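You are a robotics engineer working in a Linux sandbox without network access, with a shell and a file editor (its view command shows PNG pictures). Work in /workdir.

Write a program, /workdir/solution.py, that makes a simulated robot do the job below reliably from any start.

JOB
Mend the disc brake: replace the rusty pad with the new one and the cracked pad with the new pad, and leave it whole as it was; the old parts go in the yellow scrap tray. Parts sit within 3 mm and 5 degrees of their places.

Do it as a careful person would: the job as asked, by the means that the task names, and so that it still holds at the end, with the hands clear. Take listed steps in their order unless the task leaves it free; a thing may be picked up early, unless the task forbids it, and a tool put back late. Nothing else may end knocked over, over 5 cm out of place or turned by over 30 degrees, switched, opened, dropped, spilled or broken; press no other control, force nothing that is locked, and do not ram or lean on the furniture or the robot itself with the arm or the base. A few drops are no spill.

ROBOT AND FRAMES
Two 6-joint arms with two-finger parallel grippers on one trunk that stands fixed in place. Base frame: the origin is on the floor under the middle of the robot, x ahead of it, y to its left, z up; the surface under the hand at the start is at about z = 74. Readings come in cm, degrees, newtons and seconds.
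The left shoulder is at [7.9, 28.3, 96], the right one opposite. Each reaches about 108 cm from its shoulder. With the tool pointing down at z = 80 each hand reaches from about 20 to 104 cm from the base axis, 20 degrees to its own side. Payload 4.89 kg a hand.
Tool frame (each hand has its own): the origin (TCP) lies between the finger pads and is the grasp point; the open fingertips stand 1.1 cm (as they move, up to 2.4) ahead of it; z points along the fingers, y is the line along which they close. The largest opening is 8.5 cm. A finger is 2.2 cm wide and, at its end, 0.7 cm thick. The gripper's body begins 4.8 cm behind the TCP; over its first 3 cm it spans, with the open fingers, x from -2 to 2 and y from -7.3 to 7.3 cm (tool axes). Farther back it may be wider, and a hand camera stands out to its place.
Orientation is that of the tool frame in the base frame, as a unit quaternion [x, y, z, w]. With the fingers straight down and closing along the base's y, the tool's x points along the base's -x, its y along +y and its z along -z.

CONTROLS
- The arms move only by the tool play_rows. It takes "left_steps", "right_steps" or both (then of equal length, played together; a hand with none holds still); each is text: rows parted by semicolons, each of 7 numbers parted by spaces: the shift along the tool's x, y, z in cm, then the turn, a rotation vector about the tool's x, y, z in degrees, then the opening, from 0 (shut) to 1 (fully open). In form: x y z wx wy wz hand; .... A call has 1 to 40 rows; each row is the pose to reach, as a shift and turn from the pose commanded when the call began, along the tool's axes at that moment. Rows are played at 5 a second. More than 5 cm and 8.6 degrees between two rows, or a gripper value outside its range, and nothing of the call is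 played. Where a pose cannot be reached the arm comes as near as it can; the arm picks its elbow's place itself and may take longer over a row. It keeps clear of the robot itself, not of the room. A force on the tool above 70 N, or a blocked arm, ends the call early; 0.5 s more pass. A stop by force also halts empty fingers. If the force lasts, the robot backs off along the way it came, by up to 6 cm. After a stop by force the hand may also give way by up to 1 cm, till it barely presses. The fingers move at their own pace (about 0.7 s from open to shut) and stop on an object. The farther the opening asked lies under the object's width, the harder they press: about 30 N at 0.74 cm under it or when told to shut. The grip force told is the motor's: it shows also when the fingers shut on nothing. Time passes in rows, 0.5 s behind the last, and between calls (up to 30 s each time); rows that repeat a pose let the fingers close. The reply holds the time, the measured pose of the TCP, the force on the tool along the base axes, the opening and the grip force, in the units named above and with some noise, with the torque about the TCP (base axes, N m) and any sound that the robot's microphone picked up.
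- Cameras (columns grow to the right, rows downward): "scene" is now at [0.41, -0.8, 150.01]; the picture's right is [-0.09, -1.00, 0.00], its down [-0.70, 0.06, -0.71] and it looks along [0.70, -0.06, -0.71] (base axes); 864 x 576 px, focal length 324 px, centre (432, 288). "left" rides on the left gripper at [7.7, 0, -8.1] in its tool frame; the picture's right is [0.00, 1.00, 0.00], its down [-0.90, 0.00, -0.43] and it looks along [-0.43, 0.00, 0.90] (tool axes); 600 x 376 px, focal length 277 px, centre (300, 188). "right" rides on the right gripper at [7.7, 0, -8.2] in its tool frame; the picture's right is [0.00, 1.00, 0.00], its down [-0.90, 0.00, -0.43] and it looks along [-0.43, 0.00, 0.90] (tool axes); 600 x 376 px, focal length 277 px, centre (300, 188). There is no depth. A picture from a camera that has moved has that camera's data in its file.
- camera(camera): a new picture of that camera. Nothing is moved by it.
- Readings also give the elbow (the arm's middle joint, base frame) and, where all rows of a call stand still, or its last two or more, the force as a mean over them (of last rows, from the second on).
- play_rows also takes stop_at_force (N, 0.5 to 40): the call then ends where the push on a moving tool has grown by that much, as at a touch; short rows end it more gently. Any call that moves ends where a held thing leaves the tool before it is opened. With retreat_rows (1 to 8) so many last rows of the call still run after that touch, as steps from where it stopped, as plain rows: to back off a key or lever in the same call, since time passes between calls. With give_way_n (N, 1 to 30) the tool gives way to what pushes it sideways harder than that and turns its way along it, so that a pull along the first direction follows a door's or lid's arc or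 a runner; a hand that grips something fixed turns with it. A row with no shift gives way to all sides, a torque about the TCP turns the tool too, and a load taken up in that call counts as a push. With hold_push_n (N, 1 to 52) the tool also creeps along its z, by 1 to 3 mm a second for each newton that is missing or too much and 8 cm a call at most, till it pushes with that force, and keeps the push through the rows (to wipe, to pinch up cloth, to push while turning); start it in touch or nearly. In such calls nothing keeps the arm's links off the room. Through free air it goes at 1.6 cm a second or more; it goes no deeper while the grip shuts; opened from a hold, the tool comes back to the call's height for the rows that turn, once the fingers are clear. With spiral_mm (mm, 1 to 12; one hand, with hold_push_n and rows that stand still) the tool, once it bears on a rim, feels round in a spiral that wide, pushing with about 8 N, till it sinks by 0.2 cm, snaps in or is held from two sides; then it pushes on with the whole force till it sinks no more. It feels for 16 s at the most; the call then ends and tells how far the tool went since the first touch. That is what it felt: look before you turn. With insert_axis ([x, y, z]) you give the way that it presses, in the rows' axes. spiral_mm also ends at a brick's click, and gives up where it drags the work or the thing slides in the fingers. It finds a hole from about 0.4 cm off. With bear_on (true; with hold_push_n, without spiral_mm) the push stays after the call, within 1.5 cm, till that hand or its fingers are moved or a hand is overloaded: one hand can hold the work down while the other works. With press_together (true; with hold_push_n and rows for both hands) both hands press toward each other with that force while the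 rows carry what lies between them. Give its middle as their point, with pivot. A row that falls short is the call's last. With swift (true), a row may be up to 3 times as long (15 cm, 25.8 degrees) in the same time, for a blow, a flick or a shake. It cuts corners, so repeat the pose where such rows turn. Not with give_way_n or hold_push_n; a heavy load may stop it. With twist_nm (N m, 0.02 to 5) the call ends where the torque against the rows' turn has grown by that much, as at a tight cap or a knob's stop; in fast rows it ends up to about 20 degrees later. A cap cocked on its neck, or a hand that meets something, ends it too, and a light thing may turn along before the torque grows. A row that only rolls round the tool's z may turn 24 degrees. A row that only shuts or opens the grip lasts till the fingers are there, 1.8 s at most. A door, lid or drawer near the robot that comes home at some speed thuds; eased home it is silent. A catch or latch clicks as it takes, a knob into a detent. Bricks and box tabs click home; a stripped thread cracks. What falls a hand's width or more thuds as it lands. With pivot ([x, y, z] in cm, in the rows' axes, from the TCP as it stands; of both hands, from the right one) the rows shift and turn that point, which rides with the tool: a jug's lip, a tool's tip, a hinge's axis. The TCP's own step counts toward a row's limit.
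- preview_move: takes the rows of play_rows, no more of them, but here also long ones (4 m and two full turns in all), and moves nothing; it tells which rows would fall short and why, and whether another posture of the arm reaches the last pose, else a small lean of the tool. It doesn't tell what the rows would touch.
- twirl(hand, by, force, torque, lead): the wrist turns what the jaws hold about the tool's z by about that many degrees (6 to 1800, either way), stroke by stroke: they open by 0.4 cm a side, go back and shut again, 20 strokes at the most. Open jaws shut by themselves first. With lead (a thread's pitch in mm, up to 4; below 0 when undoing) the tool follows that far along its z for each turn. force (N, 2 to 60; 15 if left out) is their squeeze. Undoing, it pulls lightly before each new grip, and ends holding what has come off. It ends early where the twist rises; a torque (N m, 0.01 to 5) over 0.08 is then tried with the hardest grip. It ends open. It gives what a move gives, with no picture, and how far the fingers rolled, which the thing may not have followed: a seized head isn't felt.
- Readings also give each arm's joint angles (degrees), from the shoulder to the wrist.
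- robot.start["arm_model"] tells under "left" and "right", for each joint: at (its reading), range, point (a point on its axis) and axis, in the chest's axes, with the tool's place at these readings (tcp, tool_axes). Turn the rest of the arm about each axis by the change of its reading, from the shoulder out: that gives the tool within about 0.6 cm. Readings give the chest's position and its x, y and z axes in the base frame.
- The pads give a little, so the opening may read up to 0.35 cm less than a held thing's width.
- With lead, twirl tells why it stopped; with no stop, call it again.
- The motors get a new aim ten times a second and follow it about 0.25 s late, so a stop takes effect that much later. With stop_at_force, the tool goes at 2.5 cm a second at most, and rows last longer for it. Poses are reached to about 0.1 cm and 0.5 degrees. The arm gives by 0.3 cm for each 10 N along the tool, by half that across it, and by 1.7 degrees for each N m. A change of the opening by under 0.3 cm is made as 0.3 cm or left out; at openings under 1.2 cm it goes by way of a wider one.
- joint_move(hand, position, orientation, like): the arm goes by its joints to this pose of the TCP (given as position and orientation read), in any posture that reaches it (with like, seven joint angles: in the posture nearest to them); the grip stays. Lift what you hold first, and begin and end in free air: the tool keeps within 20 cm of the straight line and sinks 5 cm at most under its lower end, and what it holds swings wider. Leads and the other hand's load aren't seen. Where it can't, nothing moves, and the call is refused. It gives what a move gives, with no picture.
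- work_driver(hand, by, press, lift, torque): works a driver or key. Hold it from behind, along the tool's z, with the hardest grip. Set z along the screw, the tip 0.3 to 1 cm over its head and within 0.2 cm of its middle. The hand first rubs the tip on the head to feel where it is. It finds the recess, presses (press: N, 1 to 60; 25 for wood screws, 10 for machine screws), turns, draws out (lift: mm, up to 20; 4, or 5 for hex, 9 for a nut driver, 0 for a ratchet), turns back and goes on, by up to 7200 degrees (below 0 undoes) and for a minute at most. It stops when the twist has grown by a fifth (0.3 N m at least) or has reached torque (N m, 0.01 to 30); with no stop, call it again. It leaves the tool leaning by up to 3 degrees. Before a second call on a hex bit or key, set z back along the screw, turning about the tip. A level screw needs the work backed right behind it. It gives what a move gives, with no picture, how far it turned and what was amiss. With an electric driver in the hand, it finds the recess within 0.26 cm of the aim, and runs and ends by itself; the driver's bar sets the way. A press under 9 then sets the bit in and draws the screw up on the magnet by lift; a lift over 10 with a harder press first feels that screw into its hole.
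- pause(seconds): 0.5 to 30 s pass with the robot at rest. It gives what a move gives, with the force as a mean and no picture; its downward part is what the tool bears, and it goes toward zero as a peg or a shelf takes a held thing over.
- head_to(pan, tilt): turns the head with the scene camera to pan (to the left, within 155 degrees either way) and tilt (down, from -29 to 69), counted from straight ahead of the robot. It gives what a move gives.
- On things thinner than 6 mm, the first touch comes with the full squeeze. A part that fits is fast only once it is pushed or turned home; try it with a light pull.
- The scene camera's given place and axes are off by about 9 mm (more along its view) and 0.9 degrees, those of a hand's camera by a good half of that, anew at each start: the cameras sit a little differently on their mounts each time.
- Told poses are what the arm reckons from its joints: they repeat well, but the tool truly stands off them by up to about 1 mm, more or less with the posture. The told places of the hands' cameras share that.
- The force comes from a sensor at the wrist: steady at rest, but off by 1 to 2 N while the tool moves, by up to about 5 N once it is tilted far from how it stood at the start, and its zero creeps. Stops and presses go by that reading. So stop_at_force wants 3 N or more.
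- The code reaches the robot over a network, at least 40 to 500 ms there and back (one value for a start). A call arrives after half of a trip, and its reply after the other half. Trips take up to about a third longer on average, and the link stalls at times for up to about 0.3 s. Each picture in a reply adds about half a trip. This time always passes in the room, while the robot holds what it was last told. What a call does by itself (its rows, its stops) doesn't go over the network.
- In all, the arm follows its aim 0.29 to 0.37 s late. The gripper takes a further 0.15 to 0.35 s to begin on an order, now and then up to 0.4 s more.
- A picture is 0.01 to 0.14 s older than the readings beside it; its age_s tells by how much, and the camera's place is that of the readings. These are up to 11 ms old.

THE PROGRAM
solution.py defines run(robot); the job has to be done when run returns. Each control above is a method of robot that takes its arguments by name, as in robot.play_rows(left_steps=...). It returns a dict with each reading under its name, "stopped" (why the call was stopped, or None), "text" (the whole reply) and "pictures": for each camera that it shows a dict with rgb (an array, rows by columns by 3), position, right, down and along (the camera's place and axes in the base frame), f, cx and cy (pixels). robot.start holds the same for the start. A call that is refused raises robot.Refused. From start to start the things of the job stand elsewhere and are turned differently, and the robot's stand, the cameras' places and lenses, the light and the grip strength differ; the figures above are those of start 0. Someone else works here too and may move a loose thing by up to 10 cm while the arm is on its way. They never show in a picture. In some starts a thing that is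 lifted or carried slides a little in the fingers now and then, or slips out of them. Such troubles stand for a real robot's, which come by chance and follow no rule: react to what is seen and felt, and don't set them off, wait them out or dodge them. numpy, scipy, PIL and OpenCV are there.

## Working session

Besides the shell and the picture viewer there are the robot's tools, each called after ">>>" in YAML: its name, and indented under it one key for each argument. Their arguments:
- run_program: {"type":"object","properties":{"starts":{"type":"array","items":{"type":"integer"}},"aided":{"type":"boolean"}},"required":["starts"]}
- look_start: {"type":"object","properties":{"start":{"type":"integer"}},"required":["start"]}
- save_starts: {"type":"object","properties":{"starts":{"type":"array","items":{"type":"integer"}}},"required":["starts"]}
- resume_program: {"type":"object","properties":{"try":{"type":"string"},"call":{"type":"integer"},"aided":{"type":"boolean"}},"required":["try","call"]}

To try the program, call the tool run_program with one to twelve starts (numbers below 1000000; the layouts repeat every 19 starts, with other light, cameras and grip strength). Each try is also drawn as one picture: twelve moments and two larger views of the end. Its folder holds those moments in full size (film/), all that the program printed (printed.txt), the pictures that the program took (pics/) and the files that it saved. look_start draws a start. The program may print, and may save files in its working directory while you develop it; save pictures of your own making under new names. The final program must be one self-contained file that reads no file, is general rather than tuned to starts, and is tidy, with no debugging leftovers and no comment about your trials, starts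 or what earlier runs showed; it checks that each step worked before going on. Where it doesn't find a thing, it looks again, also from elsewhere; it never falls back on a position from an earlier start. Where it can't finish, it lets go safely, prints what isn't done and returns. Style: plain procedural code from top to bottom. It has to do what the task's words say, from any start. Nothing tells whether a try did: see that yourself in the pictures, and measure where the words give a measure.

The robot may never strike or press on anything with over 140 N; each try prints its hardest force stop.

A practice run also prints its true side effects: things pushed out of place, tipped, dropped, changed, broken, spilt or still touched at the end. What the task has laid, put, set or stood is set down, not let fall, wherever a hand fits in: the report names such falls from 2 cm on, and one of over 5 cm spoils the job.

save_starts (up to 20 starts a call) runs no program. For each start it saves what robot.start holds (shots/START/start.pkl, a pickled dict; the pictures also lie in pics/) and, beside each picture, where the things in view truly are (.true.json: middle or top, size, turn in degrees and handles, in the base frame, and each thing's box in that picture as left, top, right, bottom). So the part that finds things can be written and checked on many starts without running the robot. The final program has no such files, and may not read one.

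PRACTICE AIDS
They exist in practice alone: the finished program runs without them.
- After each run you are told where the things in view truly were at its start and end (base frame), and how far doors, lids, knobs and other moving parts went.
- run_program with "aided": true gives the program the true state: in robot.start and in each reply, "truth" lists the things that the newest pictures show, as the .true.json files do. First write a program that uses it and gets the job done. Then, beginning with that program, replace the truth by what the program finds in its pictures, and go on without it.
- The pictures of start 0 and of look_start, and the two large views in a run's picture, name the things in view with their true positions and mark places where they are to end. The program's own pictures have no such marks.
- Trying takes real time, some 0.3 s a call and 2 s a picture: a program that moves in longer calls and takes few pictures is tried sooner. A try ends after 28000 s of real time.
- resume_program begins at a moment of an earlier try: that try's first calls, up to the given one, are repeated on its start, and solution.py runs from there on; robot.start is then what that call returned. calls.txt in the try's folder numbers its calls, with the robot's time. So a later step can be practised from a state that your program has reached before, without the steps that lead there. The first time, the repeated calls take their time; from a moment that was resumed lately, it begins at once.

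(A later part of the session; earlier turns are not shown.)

```bash
cd /workdir; cat src/e_find.py
```

```text
# ---------------------------------------------------------------- finding

SEARCH_STEP = {"caliper": 1.0, "tray": 1.0, "rack": 0.5, "block": 0.4, "spring": 0.3, "new pad": 0.4}
SEARCH_SWEEP = {"caliper": 60, "tray": 90, "rack": 20, "block": 10, "spring": 90, "new pad": 180}


def look(name):
    picture = state["robot"].camera(camera=name)["pictures"][name]
    view = make_view(name, picture, reading(name, "opening") if name in HANDS else 0)
    if state["held"].get(name):
        pixels = project(view, apply(tool(name), load_shape(name)))
        cv2.fillConvexPoly(view["clear"], cv2.convexHull(pixels.astype(np.int32)), 0)
    return view


def scan(name, near, reach, view=None):
    """Find a thing with the head camera; turn the head and look wider where it doesn't show."""
    for attempt, pan in enumerate((None, 0, 14, -14)):
        if attempt:
            bearing = np.degrees(np.arctan2(near[1], near[0]))
            state["reply"] = state["robot"].head_to(pan=bearing + pan, tilt=42)
        if attempt or view is None:
            view = look("scene")
        pose, score = search(view, state["models"][name], (*near, 0), reach + 5 * attempt,
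                             SEARCH_SWEEP[name], 1.3 * SEARCH_STEP[name])
        if score > 0.3:
            state["places"][name] = on_table(*pose)
            return
    raise Trouble(f"the {name} is not to be seen")


def best_fit(view, name, near):
    """The place near another at which a hand camera's view shows a thing, or None."""
    model = state["models"][name]
    guesses = [search(view, model, flat(near), *window)[0] for window in ((0.8, 2, 0.25), (11, 25, SEARCH_STEP[name]))]
    close, far = (refine([view], model, guess) for guess in guesses)
    place, share = far if far[1] > close[1] + 0.12 else close
    return place if share > 0.3 else None


def agree(place, other_place, distance, degrees):
    return place is not None and (abs(flat(inverse(other_place) @ place)) < (distance, distance, degrees)).all()


def sight(view, name):
    """Update a thing's place from a view; False if the view doesn't show it."""
    place = best_fit(view, name, state["places"][name])
    if place is None:
        return False
    if name == "tray" and "old pad" in state["places"]:
        state["places"]["old pad"] = place @ inverse(state["places"]["tray"]) @ state["places"]["old pad"]
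    state["places"][name] = place
    return True


def middle(name):
    top = max(high[2] for _, high, colour in state["models"][name] if colour)
    return apply(state["places"][name], (0, 0, 0.8 * top))


def viewpoint(hand, target, distance, swing=0, pitch=0, side=0):
    """A pose from which the hand's camera sees a point clear of the fingers."""
    bearing = np.degrees(np.arctan2(*(target - state["arms"][hand]["point"][0])[1::-1]))

    def options():
        for lean, extra in itertools.product((0, 10, 20, 30, 40, 50), range(0, 20, 2)):
            back = shift(0.24 * (distance + extra) - 7.7, side, 8.1 - 0.97 * (distance + extra))
            pose = shift(*target) @ turn("z", bearing) @ pointing(swing, pitch, lean) @ back
            if raised(hand, pose)[2, 3] == pose[2, 3]:
                yield pose, hand, [pose], 1
    return choose(options(), "take a look")


def locate(hand, name):
    """Find a thing afresh with a hand's camera, from several sides if need be."""
    for attempt, swing in enumerate((0, 45, -45, 0)):
        if attempt == 2:
            park(hand)
            scan(name, state["places"][name][:2, 3], 15)
        travel(hand, viewpoint(hand, middle(name), 24 + 2 * attempt, swing), within=1)
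        if sight(look(hand), name):
            return
    raise Trouble(f"the {name} is not to be seen")


def hover(hand, name, pose):
    """Bring the hand to a pose in a thing's own axes; give the thing's place as seen from there."""
    pose = pose @ turn("y", max(0, slant(pose @ turn("y", -25.5)) - 58))
    for _ in range(4):
        before = state["places"][name]
        travel(hand, before @ pose)
        if not sight(look(hand), name):
            locate(hand, name)
        elif agree(state["places"][name], before, 1.2, 5):
            return state["places"][name]
    raise Trouble(f"the {name} can't be made out from close by")


def look_round(hand, target, stands):
    """Views of a point from those of the stands that the hand can reach."""
    views = []
    for stand in stands:
        with contextlib.suppress(Trouble):
            travel(hand, viewpoint(hand, target, *stand), within=1)
            views.append(look(hand))
    return views


def calibrate_hand(hand):
    """Look at the caliper from several sides, to learn how the hand's camera sits on its mount."""
    for _ in range(3):
        locate(hand, "caliper")
        views = look_round(hand, middle("caliper"), (
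            (26, 0, 0, 0), (15, 0, -5, 0), (21, 75, 0, 9), (16, 75, 20, -4), (21, -75, 0, -9), (16, -75, 20, 4)))
        if len(views) > 2:
            place = calibrate(views, state["places"]["caliper"])
            fits = [fit for fit in (best_fit(view, "caliper", place) for view in views) if fit is not None]
            if len(fits) >= max(3, len(views) - 1) and all(agree(fit, place, 0.6, 3) for fit in fits):
                state["places"]["caliper"] = place
                return
        state["mount"][hand] = np.zeros(6)
    raise Trouble(f"the {hand} camera's views of the caliper don't agree")


def overview():
    """The head camera's view of the table, with both hands out of the way."""
    clear_hands()
    state["reply"] = state["robot"].head_to(pan=-5, tilt=45)
    return look("scene")


def survey():
    """Find the brake and, around it, the rack, the pin block and the tray; learn how the cameras sit."""
    view = overview()
    scan("caliper", (80, 0), 36, view)
    for name, offset, reach in (("rack", (0, 18), 18), ("block", (-6, -14), 16), ("tray", (0, -28), 26)):
        scan(name, state["places"]["caliper"][:2, 3] + offset, reach, view)
    pixels = project(view, [middle(name) for name in state["places"]])
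    for hand, others in (("left", ["rack"]), ("right", ["tray", "block"])):
        calibrate_hand(hand)
        for name in others:
            locate(hand, name)
        park(hand)
    errors = lambda mount: np.r_[(project(view, [middle(name) for name in state["places"]], mount) - pixels).ravel(), mount]
    state["mount"]["scene"] = least_squares(errors, np.zeros(6), loss="soft_l1").x
    state["bench"] = state["places"]["rack"]


def changed_spots(lost):
    """Spots on the table that look other than before the step, the nearest to a point first."""
    view = state["changes"] = overview()
    difference = cv2.GaussianBlur(np.log(view["rgb"] + 20) - np.log(state["before"]["rgb"] + 20), (0, 0), 1.0)
    changed = (np.linalg.norm(difference, axis=2) > 0.2).astype(np.float32)
    view.update(changed=cv2.dilate(changed, np.ones((5, 5))), depth=cv2.erode(depth_map(view), np.ones((3, 3))))
    grid = apply(state["bench"], list(itertools.product(range(-26, 24), range(-66, 22), [1.5])))
    spots = [lost]
    for spot in sorted(grid[novelty(grid) > 0], key=lambda spot: np.linalg.norm(spot - lost)):
        if np.linalg.norm(spots - spot, axis=1).min() > 7:
            spots.append(spot)
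    return spots


def study(spot, distance):
    """Three views of a spot on the table, by the hand on its side."""
    hand = HANDS[int(spot[1] < 4)]
    call_on(hand, 8.5)
    return look_round(hand, spot, [(distance, 0, 0), (distance - 2, 75, 15), (distance - 2, -75, 15)])


def candidates(kind, spurned):
    """Scores and places for a stray part: where it was lost, where something has changed, then all over the table."""
    lost = np.r_[state["astray"][:2], TABLE + 2]
    for near in changed_spots(lost)[:6]:
        views = study(near, 27)
        if views:
            yield hunt(views, kind, near, 7, spurned)
    grid = apply(state["bench"], [(x, y, 2) for x in (-12, 12) for y in (14, -10, -34, -58)])
    for near in [lost, *sorted(grid, key=lambda spot: np.linalg.norm(spot - lost))]:
        views = study(near, 42)
        for _ in range(2 if views else 0):
            score, place = hunt(views, kind, near, 20, spurned)
            if score < 0.52:
                break
            spot = apply(place, centre(PARTS[kind]["model"]))
            yield hunt(study(spot, 27) or views, kind, spot, 3, spurned)
            spurned = [*spurned, spot]


def find_part(kind, guess=None, spurned=()):
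    """The place of a stray part: the first sure one, else a guess from touch or the likeliest; None if there is none."""
    best = (0.65, None) if guess is None else (0.8, guess)
    for score, place in candidates(kind, spurned):
        misses = sum(apart(place, missed) < 3 for missed in state["missed"])
        best = max(best, (score - 0.08 * misses, place), key=lambda entry: entry[0])
        if best[0] > 0.87:
            break
    return best[1]
```

```bash
cd /workdir; cat src/f_skills.py
```

```text
# ---------------------------------------------------------------- handling

GIVE = 0.014  # how far the arm yields to a side force, in cm for each N
SEATED = 0.35  # how far a part's top may be felt off its proper height


def pin_grip(lean, short=0.0):
    """The fingers on a pin's head; a short grip keeps their tips that much higher."""
    return shift(y=-1.4 + 0.9 * short) @ turn("y", -lean) @ shift(z=short) @ pointing(90, 30) @ shift(z=-1.75)


def tab_grip(heading, pitch):
    """The fingers on the two edges of a pad's tab, their tips just clear of its shoulders."""
    ahead = (0.95 - 1.1 * np.sin(np.radians(pitch))) / np.cos(np.radians(pitch))
    return shift(z=7.7) @ pointing(heading, pitch) @ shift(z=ahead - 2.35)


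def hump_grip(heading, pitch):
    return shift(z=2.72) @ pointing(heading, pitch) @ shift(z=-1.35)


def restock(thing, seats):
    """Note which seats of the rack or the block hold a part, and let its model show them."""
    empty, part = HOLDERS[thing]
    state["stock"][thing] = seats
    state["models"][thing] = empty + [piece for seat in seats for piece in placed(part, seat)]


def close_on(hand, kind, place, grip, lead, width):
    """Go in from a lead and grip the part at a place; give the unloaded force reading, or None on a miss."""
    goal = place @ grip
    settle(hand, shift(*lead) @ goal, step=1.5)
    touched = not move(hand, goal, step=0.5, guard=6, rest=4)
    if apart(tool(hand), goal) < 0.6:
        if touched:
            nudge(hand, np.eye(4), 0.2 * unit(lead), step=0.3, rest=4)
        zero = load_on(hand, np.eye(4))
        set_fingers(hand, 0)
        if abs(reading(hand, "opening") - width) < max(0.25, width / 8):
            state["held"][hand] = {"kind": kind, "at": inverse(grip)}
            return zero
        set_fingers(hand, width + GAP)
    move(hand, shift(*lead) @ goal, step=1)
    return None


def grasp(hand, thing, seat, grip, kind, lookout=(0, 0, 7), lead=(0, 0, 3)):
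    """Grip a part in its seat in a thing, by way of a lookout and a lead; give the unloaded force reading."""
    width = PARTS[kind]["width"]
    for _ in range(3):
        set_fingers(hand, width + GAP)
        place = hover(hand, thing, shift(*lookout) @ seat @ grip)
        zero = close_on(hand, kind, place @ seat, grip, place[:3, :3] @ lead, width)
        if zero is not None:
            return zero
    raise Trouble(f"the {kind} can't be gripped")


def take(hand, thing, seat, grip, kind, lookout=(0, 0, 7)):
    """Grip a part where it is kept. Gripped or not, it counts as astray from then on, and its place as changed."""
    state["astray"] = apply(state["places"][thing] @ seat, centre(PARTS[kind]["model"]))
    cv2.circle(state["before"]["rgb"], project(state["before"], state["astray"]).astype(int).tolist(), 5, 0, -1)
    try:
        return grasp(hand, thing, seat, grip, kind, lookout)
    finally:
        if thing in HOLDERS:
            restock(thing, [kept for kept in state["stock"][thing] if kept is not seat])
        else:
            del state["places"][thing]


def felt(hand, axes, zero):
    """Force and torque on the tool beyond an earlier reading, along the axes of a place."""
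    return load_on(hand, axes) - zero @ axes[:3, :3]


def release(hand, back=4.0):
    """Open the fingers and draw them off along their length."""
    state["held"][hand] = None
    set_fingers(hand, min(reading(hand, "opening") + GAP, 8.5))
    nudge(hand, tool(hand), (0, 0, -back), step=1, rest=0)


def lift_out(hand, zero, height):
    """Draw the gripped part straight up, giving way to what pushes it sideways; let go of it if it is stuck."""
    kind, top = state["held"][hand]["kind"], tool(hand)[2, 3] + height
    for _ in range(4):
        force = felt(hand, np.eye(4), zero)[0]
        if force[2] < -18:
            break
        nudge(hand, np.eye(4), GIVE * force * (1, 1, 0), step=0.3)
        if nudge(hand, np.eye(4), (top - tool(hand)[2, 3]) * UP, step=0.5, guard=12):
            return
    nudge(hand, np.eye(4), 2 * GIVE * felt(hand, np.eye(4), zero)[0], step=0.3)
    release(hand)
    raise Trouble(f"the {kind} is stuck")


def lower(hand, goal, spare=1.2):
    """Lower the hand until it or its load bears; give how far above the goal that was."""
    settle(hand, shift(z=spare) @ goal)
    move(hand, shift(z=-0.8) @ goal, step=0.15, guard=3, rest=0)
    return tool(hand)[2, 3] - goal[2, 3]


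def held_at(hand, seat):
    """Where the held part is, along the axes of a seat."""
    return (inverse(seat) @ tool(hand) @ state["held"][hand]["at"])[:3, 3]


def carry_to(hand, place, **options):
    return move(hand, place @ inverse(state["held"][hand]["at"]), **options)


def enter(hand, place, rim, steps):
    """Feel the held part into an opening whose rim it meets this high over a place.

    Where it bears on the rim, the torque tells on which side, and it goes on by steps in x, y and yaw.
    Gives the place over which it went in and the unloaded force reading.
    """
    grip = inverse(state["held"][hand]["at"])
    height = lambda: held_at(hand, place)[2]
    start = min(height(), rim + 1.3)
    for _ in range(16):
        settle(hand, place @ shift(z=start) @ grip, within=0.25)
        zero = load_on(hand, np.eye(4))
        carry_to(hand, place @ shift(z=rim - 0.85), step=0.2, guard=4, rest=3)
        for _ in range(9):
            force, torque = felt(hand, place, zero)
            if height() < rim - 0.65:
                return place, zero
            if force[2] > 3.5:
                break
            carry_to(hand, place @ shift(z=height() - 0.2), step=0.15, rest=4)
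        torque = 100 * torque + np.cross(grip[:3, 3], force)
        x, y = np.array([-torque[1], torque[0]]) / max(force[2], 1)
        away = -np.sign([x, y, x * y if abs(x) > 1 else 0]) * steps
        place, start = place @ shift(*away[:2]) @ turn("z", away[2]), height() + 0.5
    raise Trouble(f"the {state['held'][hand]['kind']} doesn't go in")


def feel_top(kind, side):
    """Feel with the shut fingertips how far a part's top stands above where it belongs in the caliper."""
    caliper = state["places"]["caliper"]
    top = PARTS[kind]["seats"][side] @ shift(z=corners(PARTS[kind]["model"])[:, 2].max())
    poses = [top @ shift(z=0.01 * pitch) @ pointing(heading, pitch) @ shift(z=-2.4)
             for pitch in (0, 15, 30) for heading in (90, -90)]
    ways = itertools.product(sorted(HANDS, key=lambda hand: apart(tool(hand), caliper)), poses)
    hand, pose = choose((((hand, pose), hand, [caliper @ shift(z=z) @ pose for z in (0, 7)], 1) for hand, pose in ways),
                        f"feel for the {kind}")
    call_on(hand, 0)
    height = lower(hand, hover(hand, "caliper", shift(z=7) @ pose) @ pose, spare=7)
    nudge(hand, np.eye(4), 3 * UP, step=1, rest=0)
    return height


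def free_spots():
    """Spots on the table in front of the rack with nothing near them."""
    spots = (state["bench"] @ shift(x, y) for y in (0, 6, -6, 12, -12, -18) for x in (-13, -16))
    return [spot for spot in spots if clearance(apply(spot, filled([box(3, 1.5, (0, 3))]))) > 3]


def steady(side, against):
    """Hold the caliper down beside a pin with the left hand, leaning against the way the pin will go."""
    if state["steadied"] == (side, against):
        return
    park("right")
    poses = (shift(3.75 * side, 0.8, 9.25) @ pointing(-90, pitch, lean) @ shift(-1.1, 0, -2.4)
             for lean in (15, 25, 35) for pitch in (20, 32))
    pose = choose(((pose, "left", [state["places"]["caliper"] @ pose], 1) for pose in poses), "steady the caliper")
    ease_off()
    set_fingers("left", 0)
    for _ in range(3):
        caliper = hover("left", "caliper", shift(z=8) @ pose)
        goal = caliper @ pose
        settle("left", shift(z=3) @ goal)
        zero = load_on("left", np.eye(4))
        if not move("left", shift(z=-0.8) @ goal, step=0.4, guard=5, rest=0) and tool("left")[2, 3] < goal[2, 3] + 0.8:
            state["steadied"] = (side, against)
            press = {"hold_push_n": 48, "bear_on": True, "insert_axis": list(-goal[2, :3])}
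            play("left", [np.zeros(6)] * 10, **press)
            sideways = (felt("left", caliper, zero)[0] - (0, 6 * against, 0)) * (1, 1, 0)
            play("left", [np.r_[0.025 * sideways @ pose[:3, :3], 0, 0, 0]] * 8, **press)
            return
    raise Trouble("the caliper can't be steadied")


def ease_off():
    if state["steadied"]:
        state["steadied"] = None
        nudge("left", np.eye(4), 4 * UP, step=0.5, rest=0)


def let_caliper_go():
    ease_off()
    park("left")


def clear_hands():
    park("right")
    let_caliper_go()


# ---------------------------------------------------------------- the pins

PIN_LOOKOUT = (0, -5, 14)
HOLE_SEARCH = [(0, 0), (0, -0.25), (0, 0.25), (0, -0.5), (0.2, 0), (-0.2, 0), (0, 0.5), (0, -0.75), (0, 0.75), (0, 1)]


def pin_lean(side):
    """How far the right hand leans so as to reach along a pin's whole stroke."""
    def options():
        seat = state["places"]["caliper"] @ PIN_SEAT[side]
        for lean in (20, 28, 36):
            stroke = [seat @ shift(*at) @ pin_grip(lean) for at in ((0, 0, 0), (0, -9, 0), PIN_LOOKOUT)]
            yield lean, "right", stroke, room(stroke, 1.2, ["caliper"])
    return choose(options(), "work the pin")


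def groove(side):
    """A seat for a pin in the block, with its head at the end that has room, and the grip's lean and shortness."""
    def options():
        for short, yaw, lean in itertools.product((0, 0.3, 0.55), (0, 180), (15, 22, 6)):
            way = np.cos(np.radians(yaw))
            seat = turn("z", yaw) @ shift(2.0 * side * way, -3.4, 1.9)
            place = state["places"]["block"] @ seat
            pose = place @ pin_grip(lean * way, short)
            if clearance(apply(place, filled(PIN)), ["block"]) > 0.3:
                gap = room([shift(z=0.3) @ pose], 1.2, ["block"]) + 0.2
                yield (seat, lean * way, short), "right", [pose, shift(z=9) @ pose], gap
    return choose(options(), "lay the pin down")


def follow(axes, advance, zero):
    """Move the pin along its hole by a short step, giving way to the side forces."""
    force = felt("right", axes, zero)[0]
    nudge("right", axes, (GIVE * force[0], advance, GIVE * force[2]), step=0.25, rest=3)


def pull_pin(side, out=0.0):
    """Draw out a pin that stands this far out of its seat."""
    steady(side, -1)
    grip = pin_grip(pin_lean(side))
    zero = grasp("right", "caliper", PIN_SEAT[side] @ shift(y=-out), grip, "pin", PIN_LOOKOUT, (0, -3, 0))
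    state["held"]["right"]["short"] = 0
    seat = state["places"]["caliper"] @ PIN_SEAT[side]
    for _ in range(30):
        offset = held_at("right", seat)
        if offset[1] < -8.2:
            return
        if offset[1] > -4.5:
            state["hole"][side] = offset * (1, 0, 1)
        follow(seat, -0.15 if offset[1] > -0.1 else -0.5 if offset[1] > -5 else -1.2, zero)
    raise Trouble("the pin doesn't come out")


def lay_pin(side):
    """Lay the held pin in its groove. If its head lands on the block, lay it farther out and draw it up by feel."""
    seat, lean, _ = state["grooves"][side] = groove(side)
    if seat[0, 0] < 0:
        let_caliper_go()
    grip = pin_grip(lean, state["held"]["right"]["short"])
    state["held"]["right"]["at"] = inverse(grip)
    place = hover("right", "block", shift(z=9) @ seat @ grip) @ seat
    height = lower("right", place @ grip, spare=1.6)
    laid = -0.3 < height < 0.45
    if height >= 0.45:
        height = lower("right", place @ shift(y=-0.9) @ grip)
        nudge("right", place, (0, 0, 0.05), step=0.3)
        laid = not nudge("right", place, (0, 1.7, 0), step=0.12, guard=3, rest=0) and height < 0.9
        nudge("right", place, (0, -0.3, 0), step=0.3)
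    release("right")
    if not laid:
        raise Trouble("the pin misses its groove")
    restock("block", state["stock"]["block"] + [seat])


def take_pin(side):
    seat, lean, short = state["grooves"][side]
    if seat[0, 0] < 0:
        let_caliper_go()
    else:
        steady(side, 1)
    take("right", "block", seat, pin_grip(lean, short), "pin", (0, 0, 9))
    state["held"]["right"]["short"] = short + held_at("right", state["places"]["block"] @ seat)[2]
    nudge("right", np.eye(4), 1.5 * UP, step=0.5, rest=0)


def push_pin(side):
    """Feed the held pin through the caliper, both pads and over the spring."""
    steady(side, 1)
    state["snapped"] = False
    grip = pin_grip(pin_lean(side), state["held"]["right"]["short"])
    state["held"]["right"]["at"] = inverse(grip)
    caliper = hover("right", "caliper", shift(*PIN_LOOKOUT) @ PIN_SEAT[side] @ grip)
    seat = caliper @ PIN_SEAT[side] @ shift(*state["hole"][side])
    carry_to("right", seat @ shift(0, -8.5, 3), rest=0)
    to_go = lambda: -held_at("right", seat)[1]
    for x, z in HOLE_SEARCH:
        settle("right", seat @ shift(x, -7.6, z) @ grip)
        zero = load_on("right", np.eye(4))
        for _ in range(40):
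            follow(seat, min(0.4, to_go()), zero)
            push = -felt("right", seat, zero)[0, 1]
            missed = push > 7 if to_go() > 4.6 else to_go() < 2 and push < 3
            if missed or to_go() < 0.5 or push > 0.5 * reading("right", "finger_force"):
                break
        if not missed and to_go() < 3.8:
            return
        nudge("right", seat, (0, to_go() - 7.6, 0), step=0.4)
    raise Trouble("the pin doesn't find its hole")


def press_pin(side):
    """Push the pin home with the shut fingertips, and check how deep it sits."""
    seat = state["places"]["caliper"] @ PIN_SEAT[side] @ shift(*state["hole"][side])
    pose = shift(y=-1.8) @ pointing(90, 30, pin_lean(side)) @ shift(1.1, 0, -2.4)
    out = lambda: -(inverse(seat) @ tool("right") @ inverse(pose))[1, 3]
    opening = PARTS["pin"]["width"] + GAP
    state["held"]["right"] = None
    set_fingers("right", opening)
    move("right", seat @ shift(y=-out() - 3.6) @ pose, step=1)
    set_fingers("right", 0)
    if reading("right", "opening") > 0.4:
        set_fingers("right", opening)
        nudge("right", seat, (0, -2, 0), step=1)
        set_fingers("right", 0)
    zero = load_on("right", np.eye(4))
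    move("right", seat @ pose, step=0.4, guard=4)
    for _ in range(24):
        if -felt("right", seat, zero)[0, 1] > (16 if state["snapped"] else 38) or out() < -1.2:
            break
        nudge("right", seat, (0, 0.35, 0), step=0.2, rest=3)
    home = state["snapped"] or abs(out()) < 0.2
    state["astray"] = apply(seat, (0, -max(out(), 0), 0))
    nudge("right", seat, (0, -4, 0), step=1, rest=0)
    if not home:
        raise Trouble("the pin doesn't go home")


def remove_pin(side):
    pull_pin(side)
    lay_pin(side)


def refit_pin(side):
    take_pin(side)
    push_pin(side)
    press_pin(side)


# ---------------------------------------------------------------- the spring and the pads

def fitting_grips(kind, side):
    """The hands and grips with which the spring or a new pad goes into the caliper."""
    for hand in HANDS:
        if kind == "spring":
            for pitch, heading in itertools.product((0, 8, 15), (-90, 90) if hand == "left" else (90, -90)):
                yield hand, hump_grip(heading, pitch)
        else:
            for pitch, heading in itertools.product((15, 25, 35, 45), (-90 * side, 90 * side)):
                yield hand, tab_grip(heading, pitch)


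def plan_fit(kind, side):
    """The hand, the thing and seat to take the spring or a new pad from, and the grip."""
    def options():
        width, goal = PARTS[kind]["width"], state["places"]["caliper"] @ PARTS[kind]["seats"][side]
        sources = [(kind, np.eye(4))] if kind in state["places"] else [
            ("rack", seat) for seat in sorted(state["stock"]["rack"], key=lambda seat: -side * seat[1, 3])]
        for (thing, seat), (hand, grip) in itertools.product(sources, fitting_grips(kind, side)):
            taken, fitted = state["places"][thing] @ seat @ grip, goal @ grip
            poses = [shift(z=z) @ pose for pose in (taken, fitted) for z in (0, 8 if kind == "spring" else 11)]
            yield (hand, thing, seat, grip), hand, poses, min(room([taken], width, [thing]), room([fitted], width, ["caliper"]))
    return choose(options(), f"bring the {kind} to the caliper")


def plan_spring():
    """The hand, the grip and a free spot on the table for the spring."""
    def options():
        seat = state["places"]["caliper"] @ SPRING_SEAT
        for hand, grip in fitting_grips("spring", 0):
            for spot in free_spots() if ease(hand, [seat @ grip]) > 6 else ():
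                poses = [shift(z=z) @ place @ grip for place in (seat, spot) for z in (0, 8)]
                yield (hand, grip, spot), hand, poses, room([spot @ grip], 1.4)
    return choose(options(), "take the spring out")


def remove_spring(_):
    hand, grip, spot = plan_spring()
    park(other(hand))
    lift_out(hand, grasp(hand, "caliper", SPRING_SEAT, grip, "spring"), 4.5)
    travel(hand, shift(z=3) @ spot @ grip)
    height = lower(hand, spot @ grip)
    release(hand)
    if abs(height) > 0.6:
        raise Trouble("the spring doesn't stand on the table as it should")
    state["places"]["spring"] = spot


def refit_spring(side):
    hand, thing, kept, grip = plan_fit("spring", side)
    park(other(hand))
    lift_out(hand, take(hand, thing, kept, grip, "spring"), 1)
    seat = hover(hand, "caliper", shift(z=8) @ SPRING_SEAT @ grip) @ SPRING_SEAT
    place, _ = enter(hand, seat, 3.7, (0, 0.1, 0))
    place, _ = enter(hand, place, 1.52, (0, 0.06, 0.7))
    carry_to(hand, place @ shift(z=-0.6), step=0.2, guard=5, rest=0)
    release(hand, 5)
    if abs(feel_top("spring", side)) > SEATED:
        raise Trouble("the spring doesn't sit in its seat")


def laid_in_tray(quarter, spot, heading, tilt):
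    """A pad that leans on its lower edge in the tray, falling toward the heading of its grip."""
    edge = shift(y=-0.25) if heading > 0 else shift(y=-1.15) @ turn("z", 180)
    return turn("z", 90 * quarter) @ shift(spot * (3.3 if quarter % 2 else 3.9), -4.4, 0.4) @ turn("x", -tilt) @ edge


def plan_scrap(side):
    """The hand, the grip, the way to lay an old pad in the tray and its tilt on the way down."""
    seat, tray = state["places"]["caliper"] @ PAD_SEAT[side], state["places"]["tray"]

    def options(spots):
        grips = [(hand, heading, tab_grip(heading, pitch))
                 for hand in HANDS[::-1] for pitch in (25, 15, 35, 45) for heading in (90, -90)]
        taken = [[shift(z=z) @ seat @ grip for z in (0, 10)] for _, _, grip in grips]
        usable = [(*entry, poses) for entry, poses in zip(grips, taken) if ease(entry[0], poses) > 6]
        for tilt, (hand, heading, grip, poses), (quarter, spot) in itertools.product((30, 55, 68), usable, spots):
            way = (quarter, spot, heading)
            laid = [tray @ shift(z=z) @ laid_in_tray(*way, t) @ grip for z, t in ((13, tilt), (0, tilt), (0, 72))]
            yield (hand, grip, way, tilt), hand, laid + poses, min(room(laid, 1.8) + 0.2, room(poses, 1.8, ["caliper"]))

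    spots = list(itertools.product((0, 2, 1, 3), SIDES))
    if "old pad" in state["places"]:
        mid = shift(*centre(OLD_PAD))
        spots.sort(key=lambda spot: -round(apart(tray @ laid_in_tray(*spot, 90, 90) @ mid, state["places"]["old pad"] @ mid)))
        with contextlib.suppress(Trouble):
            return choose(options(spots[:2]), "lay the pads side by side")
    return choose(options(spots), "take the old pad to the tray")


def in_tray(place):
    """Whether an old pad at this place lies wholly within the tray; if so it is noted there."""
    if place is None or (abs(apply(inverse(state["places"]["tray"]) @ place, corners(OLD_PAD))[:, :2]) > (9.4, 7.4)).any():
        return False
    state["places"]["old pad"] = place
    return True


def scrap_pad(side):
    hand, grip, way, tilt = plan_scrap(side)
    park(other(hand))
    lift_out(hand, grasp(hand, "caliper", PAD_SEAT[side], grip, "old pad"), 7.5)
    tray = hover(hand, "tray", shift(z=13) @ laid_in_tray(*way, tilt) @ grip)
    above = max(lower(hand, tray @ laid_in_tray(*way, tilt) @ grip, spare=3), 0)
    for tilt in np.linspace(tilt, 72, 4)[1:]:
        if not move(hand, tray @ shift(z=above) @ laid_in_tray(*way, tilt) @ grip, step=0.5, guard=8, rest=0):
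            break
    release(hand)
    state["astray"] = (tray @ laid_in_tray(*way, 90) @ shift(*centre(OLD_PAD)))[:3, 3]
    if not in_tray(find_part("old pad")):
        raise Trouble("the old pad doesn't lie in the tray")


def seat_pad(hand, seat):
    """Work the held pad in at the caliper's rim, past the disc's edge and down to its seat."""
    place, zero = enter(hand, seat @ shift(y=-0.6), 6.45, (0.07, 0, 0))
    place = place @ shift(y=0.6)
    for outward, tilt in ((0.3, 6), (0.55, 9), (0.15, 4), (0.8, 12)):
        for z in (5.6, 4.1):
            carry_to(hand, place @ shift(0, outward, z) @ turn("x", tilt), step=0.2, guard=7, rest=3)
            place = place @ shift(x=GIVE * felt(hand, place, zero)[0, 0])
        for z in (held_at(hand, place)[2], 3.3, 2.2, 1.2, -0.6):
            free = carry_to(hand, place @ shift(0, 0.05, z), step=0.2, guard=7, rest=3)
            place = place @ shift(*GIVE * felt(hand, place, zero)[0, :2])
            if z < 0 and free or not free and held_at(hand, place)[2] < 1.2:
                return
        carry_to(hand, place @ shift(0, -0.1, 5.6), step=0.4)
    raise Trouble("the new pad doesn't go down to its seat")


def fit_pad(side):
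    hand, thing, kept, grip = plan_fit("new pad", side)
    park(other(hand))
    lift_out(hand, take(hand, thing, kept, grip, "new pad"), 3)
    seat_pad(hand, hover(hand, "caliper", shift(z=10.5) @ PAD_SEAT[side] @ grip) @ PAD_SEAT[side])
    release(hand)
    if abs(feel_top("new pad", side)) > SEATED:
        raise Trouble("the new pad doesn't sit in its seat")
```

```bash
cd /workdir; cat src/g_rescue.py src/h_run.py; cat mk.sh hooks.py x4.py
```

```text
# ---------------------------------------------------------------- parts that have gone astray

def holder():
    return next((hand for hand in HANDS if state["held"][hand]), None)


def stray_grips(kind, place):
    """The grips that have room on a part at a place, each with its width and gap; the most upright first."""
    state["places"]["stray"], state["models"]["stray"] = place, PARTS[kind]["model"]
    grips = []
    for hold, width, depth in PARTS[kind]["holds"]:
        ways = [hold @ turn("y", roll) @ turn("z", flip) for roll in range(0, 360, 10) for flip in (0, 180)]
        for angle, way in sorted(((slant(place @ way), way) for way in ways), key=lambda entry: entry[0]):
            reaches = np.arange(depth, -np.tan(np.radians(angle)), -0.1) if angle < 55 else ()
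            depths = (way @ shift(z=ahead - fingertips(width)) for ahead in reaches)
            grip = next((grip for grip in depths if room([place @ grip], width) > 0.02), None)
            if grip is not None and room([place @ grip @ shift(z=-back) for back in (0.15, 0.3, 0.45, 3, 7)], width) > 0.02:
                grips.append((grip, width, room([shift(z=0.6) @ place @ grip], width, ["stray"])))
    del state["places"]["stray"]
    return grips


def plan_berth(kind, holds):
    """Of holds (hand, grip, width, gap, poses to reach) the best, and where to set the part down with it."""
    model = PARTS[kind]["model"]
    areas = [free_spots()[:6]]
    if kind == "old pad":
        areas.insert(0, [state["places"]["tray"] @ shift(x, 0, z) for z in (0.4, 1.9) for x in (3.8, -3.8, 2.5, -2.5, 0)])

    def options(spots, tilts):
        for (hand, grip, width, gap, poses), (x, y) in itertools.product(holds, tilts):
            tilted = turn("y", y) @ turn("x", x) @ shift(*-centre(model))
            resting = shift(z=-apply(tilted, corners(model))[:, 2].min()) @ tilted
            for spot, yaw in itertools.product(spots, (0, 180, 90, 270)) if slant(resting @ grip) < 55 else ():
                berth = spot @ turn("z", yaw) @ resting
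                lifted = shift(z=0.6) @ berth
                free = min(clearance(apply(lifted, filled(model))), room([lifted @ grip], width))
                if free > 0.3:
                    yield (hand, grip, width, berth), hand, [*poses, berth @ grip, shift(z=13) @ berth @ grip], min(gap, free) + 0.01

    for spots, tilts in itertools.product(areas, PARTS[kind]["berths"]):
        with contextlib.suppress(Trouble):
            return choose(options(spots, tilts), "set it down")
    raise Trouble(f"no arm has the reach and the room to put the {kind} right")


def pick(hand, kind, place, grip, width):
    """Grip a part that lies anyhow, going in along the fingers."""
    call_on(hand, width + GAP)
    lead = -7 * (place @ grip)[:3, 2]
    travel(hand, shift(*lead + 3 * UP) @ place @ grip)
    if close_on(hand, kind, place, grip, lead, width) is None:
        state["missed"].append(place)
        raise Trouble(f"the {kind} can't be gripped where it lies")


def pick_up(kind, place):
    holds = [(hand, grip, width, gap, [place @ grip, shift(z=13) @ place @ grip])
             for grip, width, gap in stray_grips(kind, place) for hand in HANDS]
    hand, grip, width, _ = plan_berth(kind, [hold for hold in holds if hold[3] > 0 and ease(hold[0], hold[4]) > 6])
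    pick(hand, kind, place, grip, width)


def put_away(hand):
    """Lift the held part clear and set it down as near to how the job needs it as the grip allows."""
    kind, grip = state["held"][hand]["kind"], inverse(state["held"][hand]["at"])
    lift_out(hand, load_on(hand, np.eye(4)), apart(raised(hand, tool(hand)), tool(hand)) + 0.5)
    berth = plan_berth(kind, [(hand, grip, reading(hand, "opening"), 1, [])])[3]
    travel(hand, shift(z=7) @ berth @ grip)
    lower(hand, berth @ grip, spare=7)
    release(hand, 7)


def ready(kind, side, place):
    """Whether the job can go on with a part that lies at this place; if so it is noted there."""
    if kind == "old pad":
        return in_tray(place)
    if slant(place) < 168:
        return False
    for seat in IN_RACK.values() if kind == "new pad" else ():
        if agree(place, state["places"]["rack"] @ seat, 0.7, 10):
            restock("rack", [kept for kept in state["stock"]["rack"] if kept is not seat] + [seat])
            return True
    if place[2, 3] < TABLE + 0.5 and clearance(apply(place, filled(PARTS[kind]["model"]))) > 2:
        state["places"][kind] = on_table(*flat(place))
        with contextlib.suppress(Trouble):
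            return bool(plan_fit(kind, side))
        del state["places"][kind]
    return False


def fetch(kind, side, trust_touch):
    """One round of putting the spring or a pad right: "seated", "ready" or "lost" once that is known."""
    if not holder():
        seat = state["places"]["caliper"] @ PARTS[kind]["seats"][side]
        height = feel_top(kind, side) if np.linalg.norm(state["astray"][:2] - seat[:2, 3]) < 8 else -np.inf
        if trust_touch and abs(height) < SEATED:
            return "seated"
        if kind == "old pad":
            call_on("right", 8.5)
            locate("right", "tray")
        guess = seat @ shift(z=height) if trust_touch and height > 0 else None
        place = find_part(kind, guess, [apply(seat, centre(PARTS[kind]["model"]))] if height < SEATED else [])
        if place is None:
            return "seated" if abs(height) < SEATED else "lost"
        if ready(kind, side, place):
            return "ready"
        pick_up(kind, place)
    put_away(holder())
    return None


def pick_pin(place):
    """Grip a pin that lies anyhow: so that it can go to its groove, or else in any way."""
    def options():
        for lean, short in itertools.product((0, 10, -10, 20, -20, 30, -30), (0, 0.3, 0.6)):
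            pose = level @ pin_grip(lean, short)
            yield (pin_grip(lean, short), short), "right", [pose, shift(z=10) @ pose], room([pose], 1.2) + 0.1

    level, across = place.copy(), unit(np.cross(place[:3, 1], UP) + 1e-9)
    level[:3, 0], level[:3, 2] = across, np.cross(across, place[:3, 1])
    try:
        grip, short = choose(options(), "pick the pin up")
    except Trouble:
        pick_up("pin", level)
    else:
        pick("right", "pin", level, grip, 1.2)
        state["held"]["right"]["short"] = short + held_at("right", level)[2]
        lift_out("right", load_on("right", np.eye(4)), 3)


def fetch_pin(side):
    """One round of bringing a pin to its groove, out of its hole or from where it fell."""
    seat = state["places"]["caliper"] @ PIN_SEAT[side]
    x, y, z = apply(inverse(seat), state["astray"])
    if np.hypot(x, z) < 1.2 and y > -5:
        if holder():
            release("right")
        state["astray"] = apply(seat, (0, -8, 0))
        pull_pin(side, max(-y, 0))
    elif not holder():
        place = find_part("pin")
        if place is None:
            return "lost"
        state["astray"] = place[:3, 3]
        pick_pin(place)
    if "short" not in state["held"][holder()]:
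        put_away(holder())
        return None
    lay_pin(side)
    return "ready"


def recover(kind, side, earlier):
    """Put right a part that has gone astray: "seated" in the caliper, "ready" where it is kept, or "lost".

    The rounds go by touch and by sight in turn; earlier counts the times this part was fetched before.
    """
    for attempt in range(earlier, earlier + 8):
        try:
            outcome = fetch_pin(side) if kind == "pin" else fetch(kind, side, attempt % 2 == 0)
            if outcome:
                return outcome
        except Trouble as trouble:
            print(f"while fetching the {kind}: {trouble}")
    return "lost"


# ---------------------------------------------------------------- the job

# Each step: its name, what does it, its part and side, and how that part is to end.
JOB = [
    ("take out the first pin", remove_pin, "pin", -1, "ready"),
    ("take out the second pin", remove_pin, "pin", 1, "ready"),
    ("take out the spring", remove_spring, "spring", 0, "ready"),
    ("put the first old pad in the tray", scrap_pad, "old pad", 1, "ready"),
    ("fit the first new pad", fit_pad, "new pad", 1, "seated"),
    ("put the second old pad in the tray", scrap_pad, "old pad", -1, "ready"),
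    ("fit the second new pad", fit_pad, "new pad", -1, "seated"),
    ("put back the spring", refit_spring, "spring", 0, "seated"),
    ("put back the second pin", refit_pin, "pin", 1, "seated"),
    ("put back the first pin", refit_pin, "pin", -1, "seated"),
]


def begin(robot):
    state.clear()
    state.update(robot=robot, reply=robot.start, arms={}, places={}, stock={}, hole={}, grooves={},
                 steadied=None, snapped=False, astray=None, grip=dict.fromkeys(HANDS, 1.0), held=dict.fromkeys(HANDS),
                 mount={name: np.zeros(6) for name in (*HANDS, "scene")},
                 models={"caliper": CALIPER, "tray": TRAY, **{kind: part["model"] for kind, part in PARTS.items()}})
    restock("rack", list(IN_RACK.values()))
    restock("block", [])
    chest = shift(*robot.start["chest position"])
    chest[:3, :3] = np.transpose(robot.start["chest axes"])
    for hand in HANDS:
        model = {key: np.array(value) for key, value in robot.start["arm_model"][hand].items()}
        real = np.linalg.norm(model["axis"], axis=1) > 0.5
        end = shift(*model["tcp"])
        end[:3, :3] = model["tool_axes"].T
        state["arms"][hand] = {"at": model["at"][real], "range": model["range"][real], "tool": chest @ end,
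                               "point": apply(chest, model["point"][real]),
                               "axis": unit(model["axis"][real] @ chest[:3, :3].T)}


def surveyed():
    for _ in range(3):
        try:
            survey()
            return True
        except Trouble as trouble:
            print(f"while looking round: {trouble}")
    return False


def carry_out(name, step, kind, side, aim):
    """Do a step, and again after any trouble; give how its part ended, or None if it would not be done."""
    state.update(astray=None, missed=[])
    for attempt in range(5):
        try:
            if not attempt and (kind != "pin" or not state["steadied"]):
                state["before"] = overview()
            step(side)
            return aim
        except Trouble as trouble:
            print(f"{name}: {trouble}")
        if state["astray"] is not None:
            outcome = recover(kind, side, attempt)
            if outcome in (aim, "lost"):
                return outcome
        elif attempt:
            with contextlib.suppress(Trouble):
                for hand in HANDS:
                    clear_hands()
                    set_fingers(hand, 8.5)
                    calibrate_hand(hand)
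                clear_hands()
    return None


def withdraw():
    """Set down whatever is still held, and take both hands clear."""
    hand = holder()
    if hand:
        with contextlib.suppress(Trouble):
            nudge(hand, np.eye(4), (TABLE - tool(hand)[2, 3]) * UP, step=0.3, guard=3, rest=0)
            release(hand)
    for action in (lambda: park("right"), let_caliper_go):
        with contextlib.suppress(Trouble):
            action()


def run(robot):
    begin(robot)
    undone = [entry[0] for entry in JOB]
    for name, step, kind, side, aim in JOB if surveyed() else ():
        outcome = carry_out(name, step, kind, side, aim)
        if outcome == aim:
            undone.remove(name)
        elif holder() or (kind, outcome) != ("old pad", "lost"):
            break
    withdraw()
    print("not done: " + "; ".join(undone) if undone else "the brake is mended")
#!/bin/sh
# sh mk.sh final | sh mk.sh dev [try call] [extra.py]
cd /workdir
cat src/*.py > solution.py
[ "$1" = final ] && exit 0
if [ -n "$2" ] && [ "$2" != - ]; then echo "REPLAY=('/workdir/runs/$2',$3)" >> solution.py; else echo "REPLAY=None" >> solution.py; fi
[ -n "$4" ] && cat $4 >> solution.py
cat hooks.py >> solution.py

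# ======================= development hooks (not part of the final program)
import pickle as _pk, os as _os, traceback as _tb, time as _time
np.set_printoptions(suppress=True, linewidth=200, precision=2)
class _Tap:
    def __init__(s, robot, replay):
        s.real=robot; s.Refused=robot.Refused; s.n=0; s.f=open('log.pkl','wb'); s.old=[]; s.truth=None
        if replay:
            f=open(replay[0]+'/log.pkl','rb')
            for _ in range(replay[1]+1): s.old.append(_pk.load(f))
        s.start=s.old[0][2] if s.old else robot.start
        s.keep('start',{},s.start)
    def keep(s,name,kw,r):
        _pk.dump((name,kw,r),s.f); s.f.flush()
        t=r.get('truth')
        if t: s.truth=t.get('things',t) if isinstance(t,dict) else t
    def __getattr__(s,name):
        def call(**kw):
            s.n+=1
            if s.n<len(s.old):
                if s.old[s.n][0]!=name or s.old[s.n][1]!=kw: _say('!! replay differs',name,s.old[s.n][0],always=True)
                r=s.old[s.n][2]
            else: r=getattr(s.real,name)(**kw)
            s.keep(name,kw,r); return r
        return call
_seen={}
_lines=open('trace.txt','w')
def _say(*a,always=False):
    r=state['robot']; t=' '.join(str(x) for x in ('#%d'%r.n,)+a)
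    _lines.write(t+'\n'); _lines.flush()
    if always: print(t)
def _wrap(name,show=None,pre=False):
    f=globals()[name]
    def g(*a,**k):
        if pre: _say('==',name,*[x for x in a if isinstance(x,(str,int,float))],'t=%.0f'%state['reply']['clock'])
        try: r=f(*a,**k)
        except Trouble as e:
            if not getattr(e,'said',0): _say('TROUBLE in',name,e); e.said=1
            raise
        if show: _say(' ',name,show(r,*a,**k))
        return r
    globals()[name]=g
def _rel(hand):
    h=state['held'][hand]; P=tool(hand)@(h['at'] if h else np.eye(4))
    return '%s %s o%.2f F%s'%(hand[0],(inverse(state['places']['caliper'])@P)[:3,3].round(2),reading(hand,'opening'),load_on(hand,state['places']['caliper'])[0].round(1))
def _true(words):
    return '; '.join('%s %s %s %s'%(x['name'],x.get('centre'),x.get('yaw'),x.get('tilt')) for x in (state['robot'].truth or []) if any(w in x['name'] for w in words))
def _install():
    G=globals()
    for n in STEPS_TRACED:
        if n in G: _wrap(n,pre=True)
    _wrap('scan',lambda r,name,*a:'%s %s'%(name,flat(state['places'][name])))
    _wrap('refine',lambda r,*a:'%s %.2f'%(flat(r[0]),r[1]))
    _wrap('sight',lambda r,v,name:'%s %s %s | %s'%(v['name'],name,r,_true([name[:4]]+(['new'] if name=='rack' else []))))
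    _wrap('calibrate',lambda r,vs,p:'%s 0 %s'%(flat(r),state['mount'][vs[0]['name']]))
    _lk=G['look']
    def lk(name):
        v=_lk(name); h=state['held'].get(name); T=state['robot'].truth or []
        if h:
            P=inverse(tool(name)@h['at']); mid=centre(PARTS[h['kind']]['model'])
            for x in T:
                if 'centre' in x and x['name'].endswith(h['kind'].split()[-1]) and np.linalg.norm(apply(P,x['centre'])-mid)<4:
                    d=apply(P,x['centre'])-mid; _say('  inhand',x['name'],d.round(2),x['yaw'],x['tilt'],always=np.linalg.norm(d)>.35)
        for x in T:
            if x['name'] in ('red brake caliper','yellow scrap tray') and 'centre' in x:
                o=_seen.get(x['name']); _seen[x['name']]=np.array(x['centre'])
                if o is not None and np.linalg.norm(o-x['centre'])>.8: _say('MOVED',x['name'],o,x['centre'],always=True)
        return v
    G['look']=lk
    _wrap('grasp',lambda r,h,*a,**k:_rel(h)+' grip %.0f'%reading(h,'finger_force'))
    _wrap('follow',lambda r,*a,**k:_rel('right'))
    _wrap('lower',lambda r,h,*a,**k:'%.2f'%r)
    _wrap('enter',lambda r,h,*a:'%s'%r[0])
    def _pose(kind,p):
        c=apply(p,centre(PARTS[kind]['model'])); T=[x for x in state['robot'].truth or [] if 'centre' in x and x['name'].endswith(kind.split()[-1])]
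        T=min(T,key=lambda x:np.linalg.norm(c-x['centre'])) if T else None
        return '%s sl%.0f nov%d'%(c,180-slant(p),novelty(c[None])[0])+(' err %.2f true %s tilt %s'%(np.linalg.norm(c-T['centre']),T['name'],T['tilt']) if T else '')
    _wrap('hunt',lambda r,v,kind,near,reach,*a:'%s n%d r%d %.2f %s'%(kind,len(v),reach,r[0],_pose(kind,r[1])))
    _wrap('changed_spots',lambda r,*a:'%s'%np.array(r)[:,:2].round().tolist())
    _wrap('survey',lambda r:'%s'%state['mount']['scene'])
    _wrap('feel_top',lambda r,*a:'%.2f'%r)
    _wrap('fetch',lambda r,*a:r)
    _wrap('plan_berth',lambda r,kind,*a:'%s w%.1f slant%.0f at %s sl%.0f'%(r[0],r[2],slant(r[3]@r[1]),r[3][:3,3],180-slant(r[3])))
    _wrap('close_on',lambda r,h,kind,place,grip,lead,w:'%s %s w%.1f slant%.0f o%.2f off %s'%(r is not None,h,w,slant(place@grip),reading(h,'opening'),(tool(h)-place@grip)[:3,3]))
    _mv=G['move']
    def mv(hand,goal,step=4.0,guard=None,rest=2):
        r=_mv(hand,goal,step,guard,rest)
        if guard or step<.22: _say('    move',_rel(hand),'T',load_on(hand,state['places']['caliper'])[1].round(2),'' if r else 'STOP')
        return r
    G['move']=mv
    if 'EXTRA' in G: EXTRA()
STEPS_TRACED='survey calibrate_hand locate steady pull_pin lay_pin take_pin push_pin press_pin carry_out recover fetch fetch_pin find_part pick_up pick_pin put_away withdraw'.split()
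_run=run
def run(robot):
    _install(); t=_time.time()
    try: _run(_Tap(robot,REPLAY))
    except Exception as e:
        _say('ENDED BY',_tb.format_exc()[-900:],always=True)
    _say('end t=%.0f real %.0f'%(state['reply']['clock'],_time.time()-t),always=True)

# dev only: let parts go 1-9 s after a lift, as a slip would
DROP={'pin':.05,'spring':.7,'old pad':.2,'new pad':.3}
_sim={'at':None,'rng':None,'step':None,'done':set()}
def EXTRA():
    G=globals(); lo=G['lift_out']; pl=G['play']; co=G['carry_out']; tp=G['take_pin']; pp=G['pull_pin']
    def arm(hand,a,b):
        if _sim['rng'] is None: _sim['rng']=np.random.default_rng(int(state['robot'].start['pictures']['scene']['rgb'].sum()))
        if _sim['step'] in _sim['done']: return
        _sim['done'].add(_sim['step'])
        u,t=_sim['rng'].random(),_sim['rng'].uniform(a,b)
        if u<DROP[state['held'][hand]['kind']]: _sim['at']=(hand,state['reply']['clock']+t)
    def co2(name,*a): _sim['step']=name; _sim['at']=None; return co(name,*a)
    def lo2(hand,zero,h): arm(hand,4,14); return lo(hand,zero,h)
    def tp2(side): tp(side); arm('right',0,10)
    def pp2(*a): pp(*a); arm('right',0,8)
    def pl2(hand,rows,**o):
        at=_sim['at']
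        if at and at[0]==hand and state['held'][hand]:
            k=int((at[1]-state['reply']['clock'])*5)
            if k<len(rows):
                k=max(k,0); _sim['at']=None; rows=(list(rows)+[rows[-1]]*4)[:k+4][:40]; op=min(1,(reading(hand,'opening')+.9)/8.5)
                text=';'.join(' '.join('%.4f'%v for v in (*r,0 if i<k else op)) for i,r in enumerate(rows))
                state['reply']=state['robot'].play_rows(**{hand+'_steps':text},**o)
                _say('SIMDROP',state['held'][hand]['kind'],(tool(hand)@state['held'][hand]['at'])[:3,3],always=True)
                state['reply']=state['robot'].play_rows(**{hand+'_steps':';'.join(['0 0 0 0 0 0 %.3f'%op]*4)})
                return pl(hand,[np.zeros(6)]*6)
        return pl(hand,rows,**o)
    G.update(carry_out=co2,lift_out=lo2,take_pin=tp2,pull_pin=pp2,play=pl2)
    gr=G['grasp']; rg=np.random.default_rng(int(state.get('seed',0)) if 0 else None)
    def gr2(hand,thing,seat,grip,kind,*a):
        if kind=='pin' and thing=='caliper' and rg.random()<.1:
            d=rg.uniform(.35,.75); seat=seat@shift(y=-d); _say('SIMSLIDE %.2f'%d,always=True)
        return gr(hand,thing,seat,grip,kind,*a)
    G['grasp']=gr2
```

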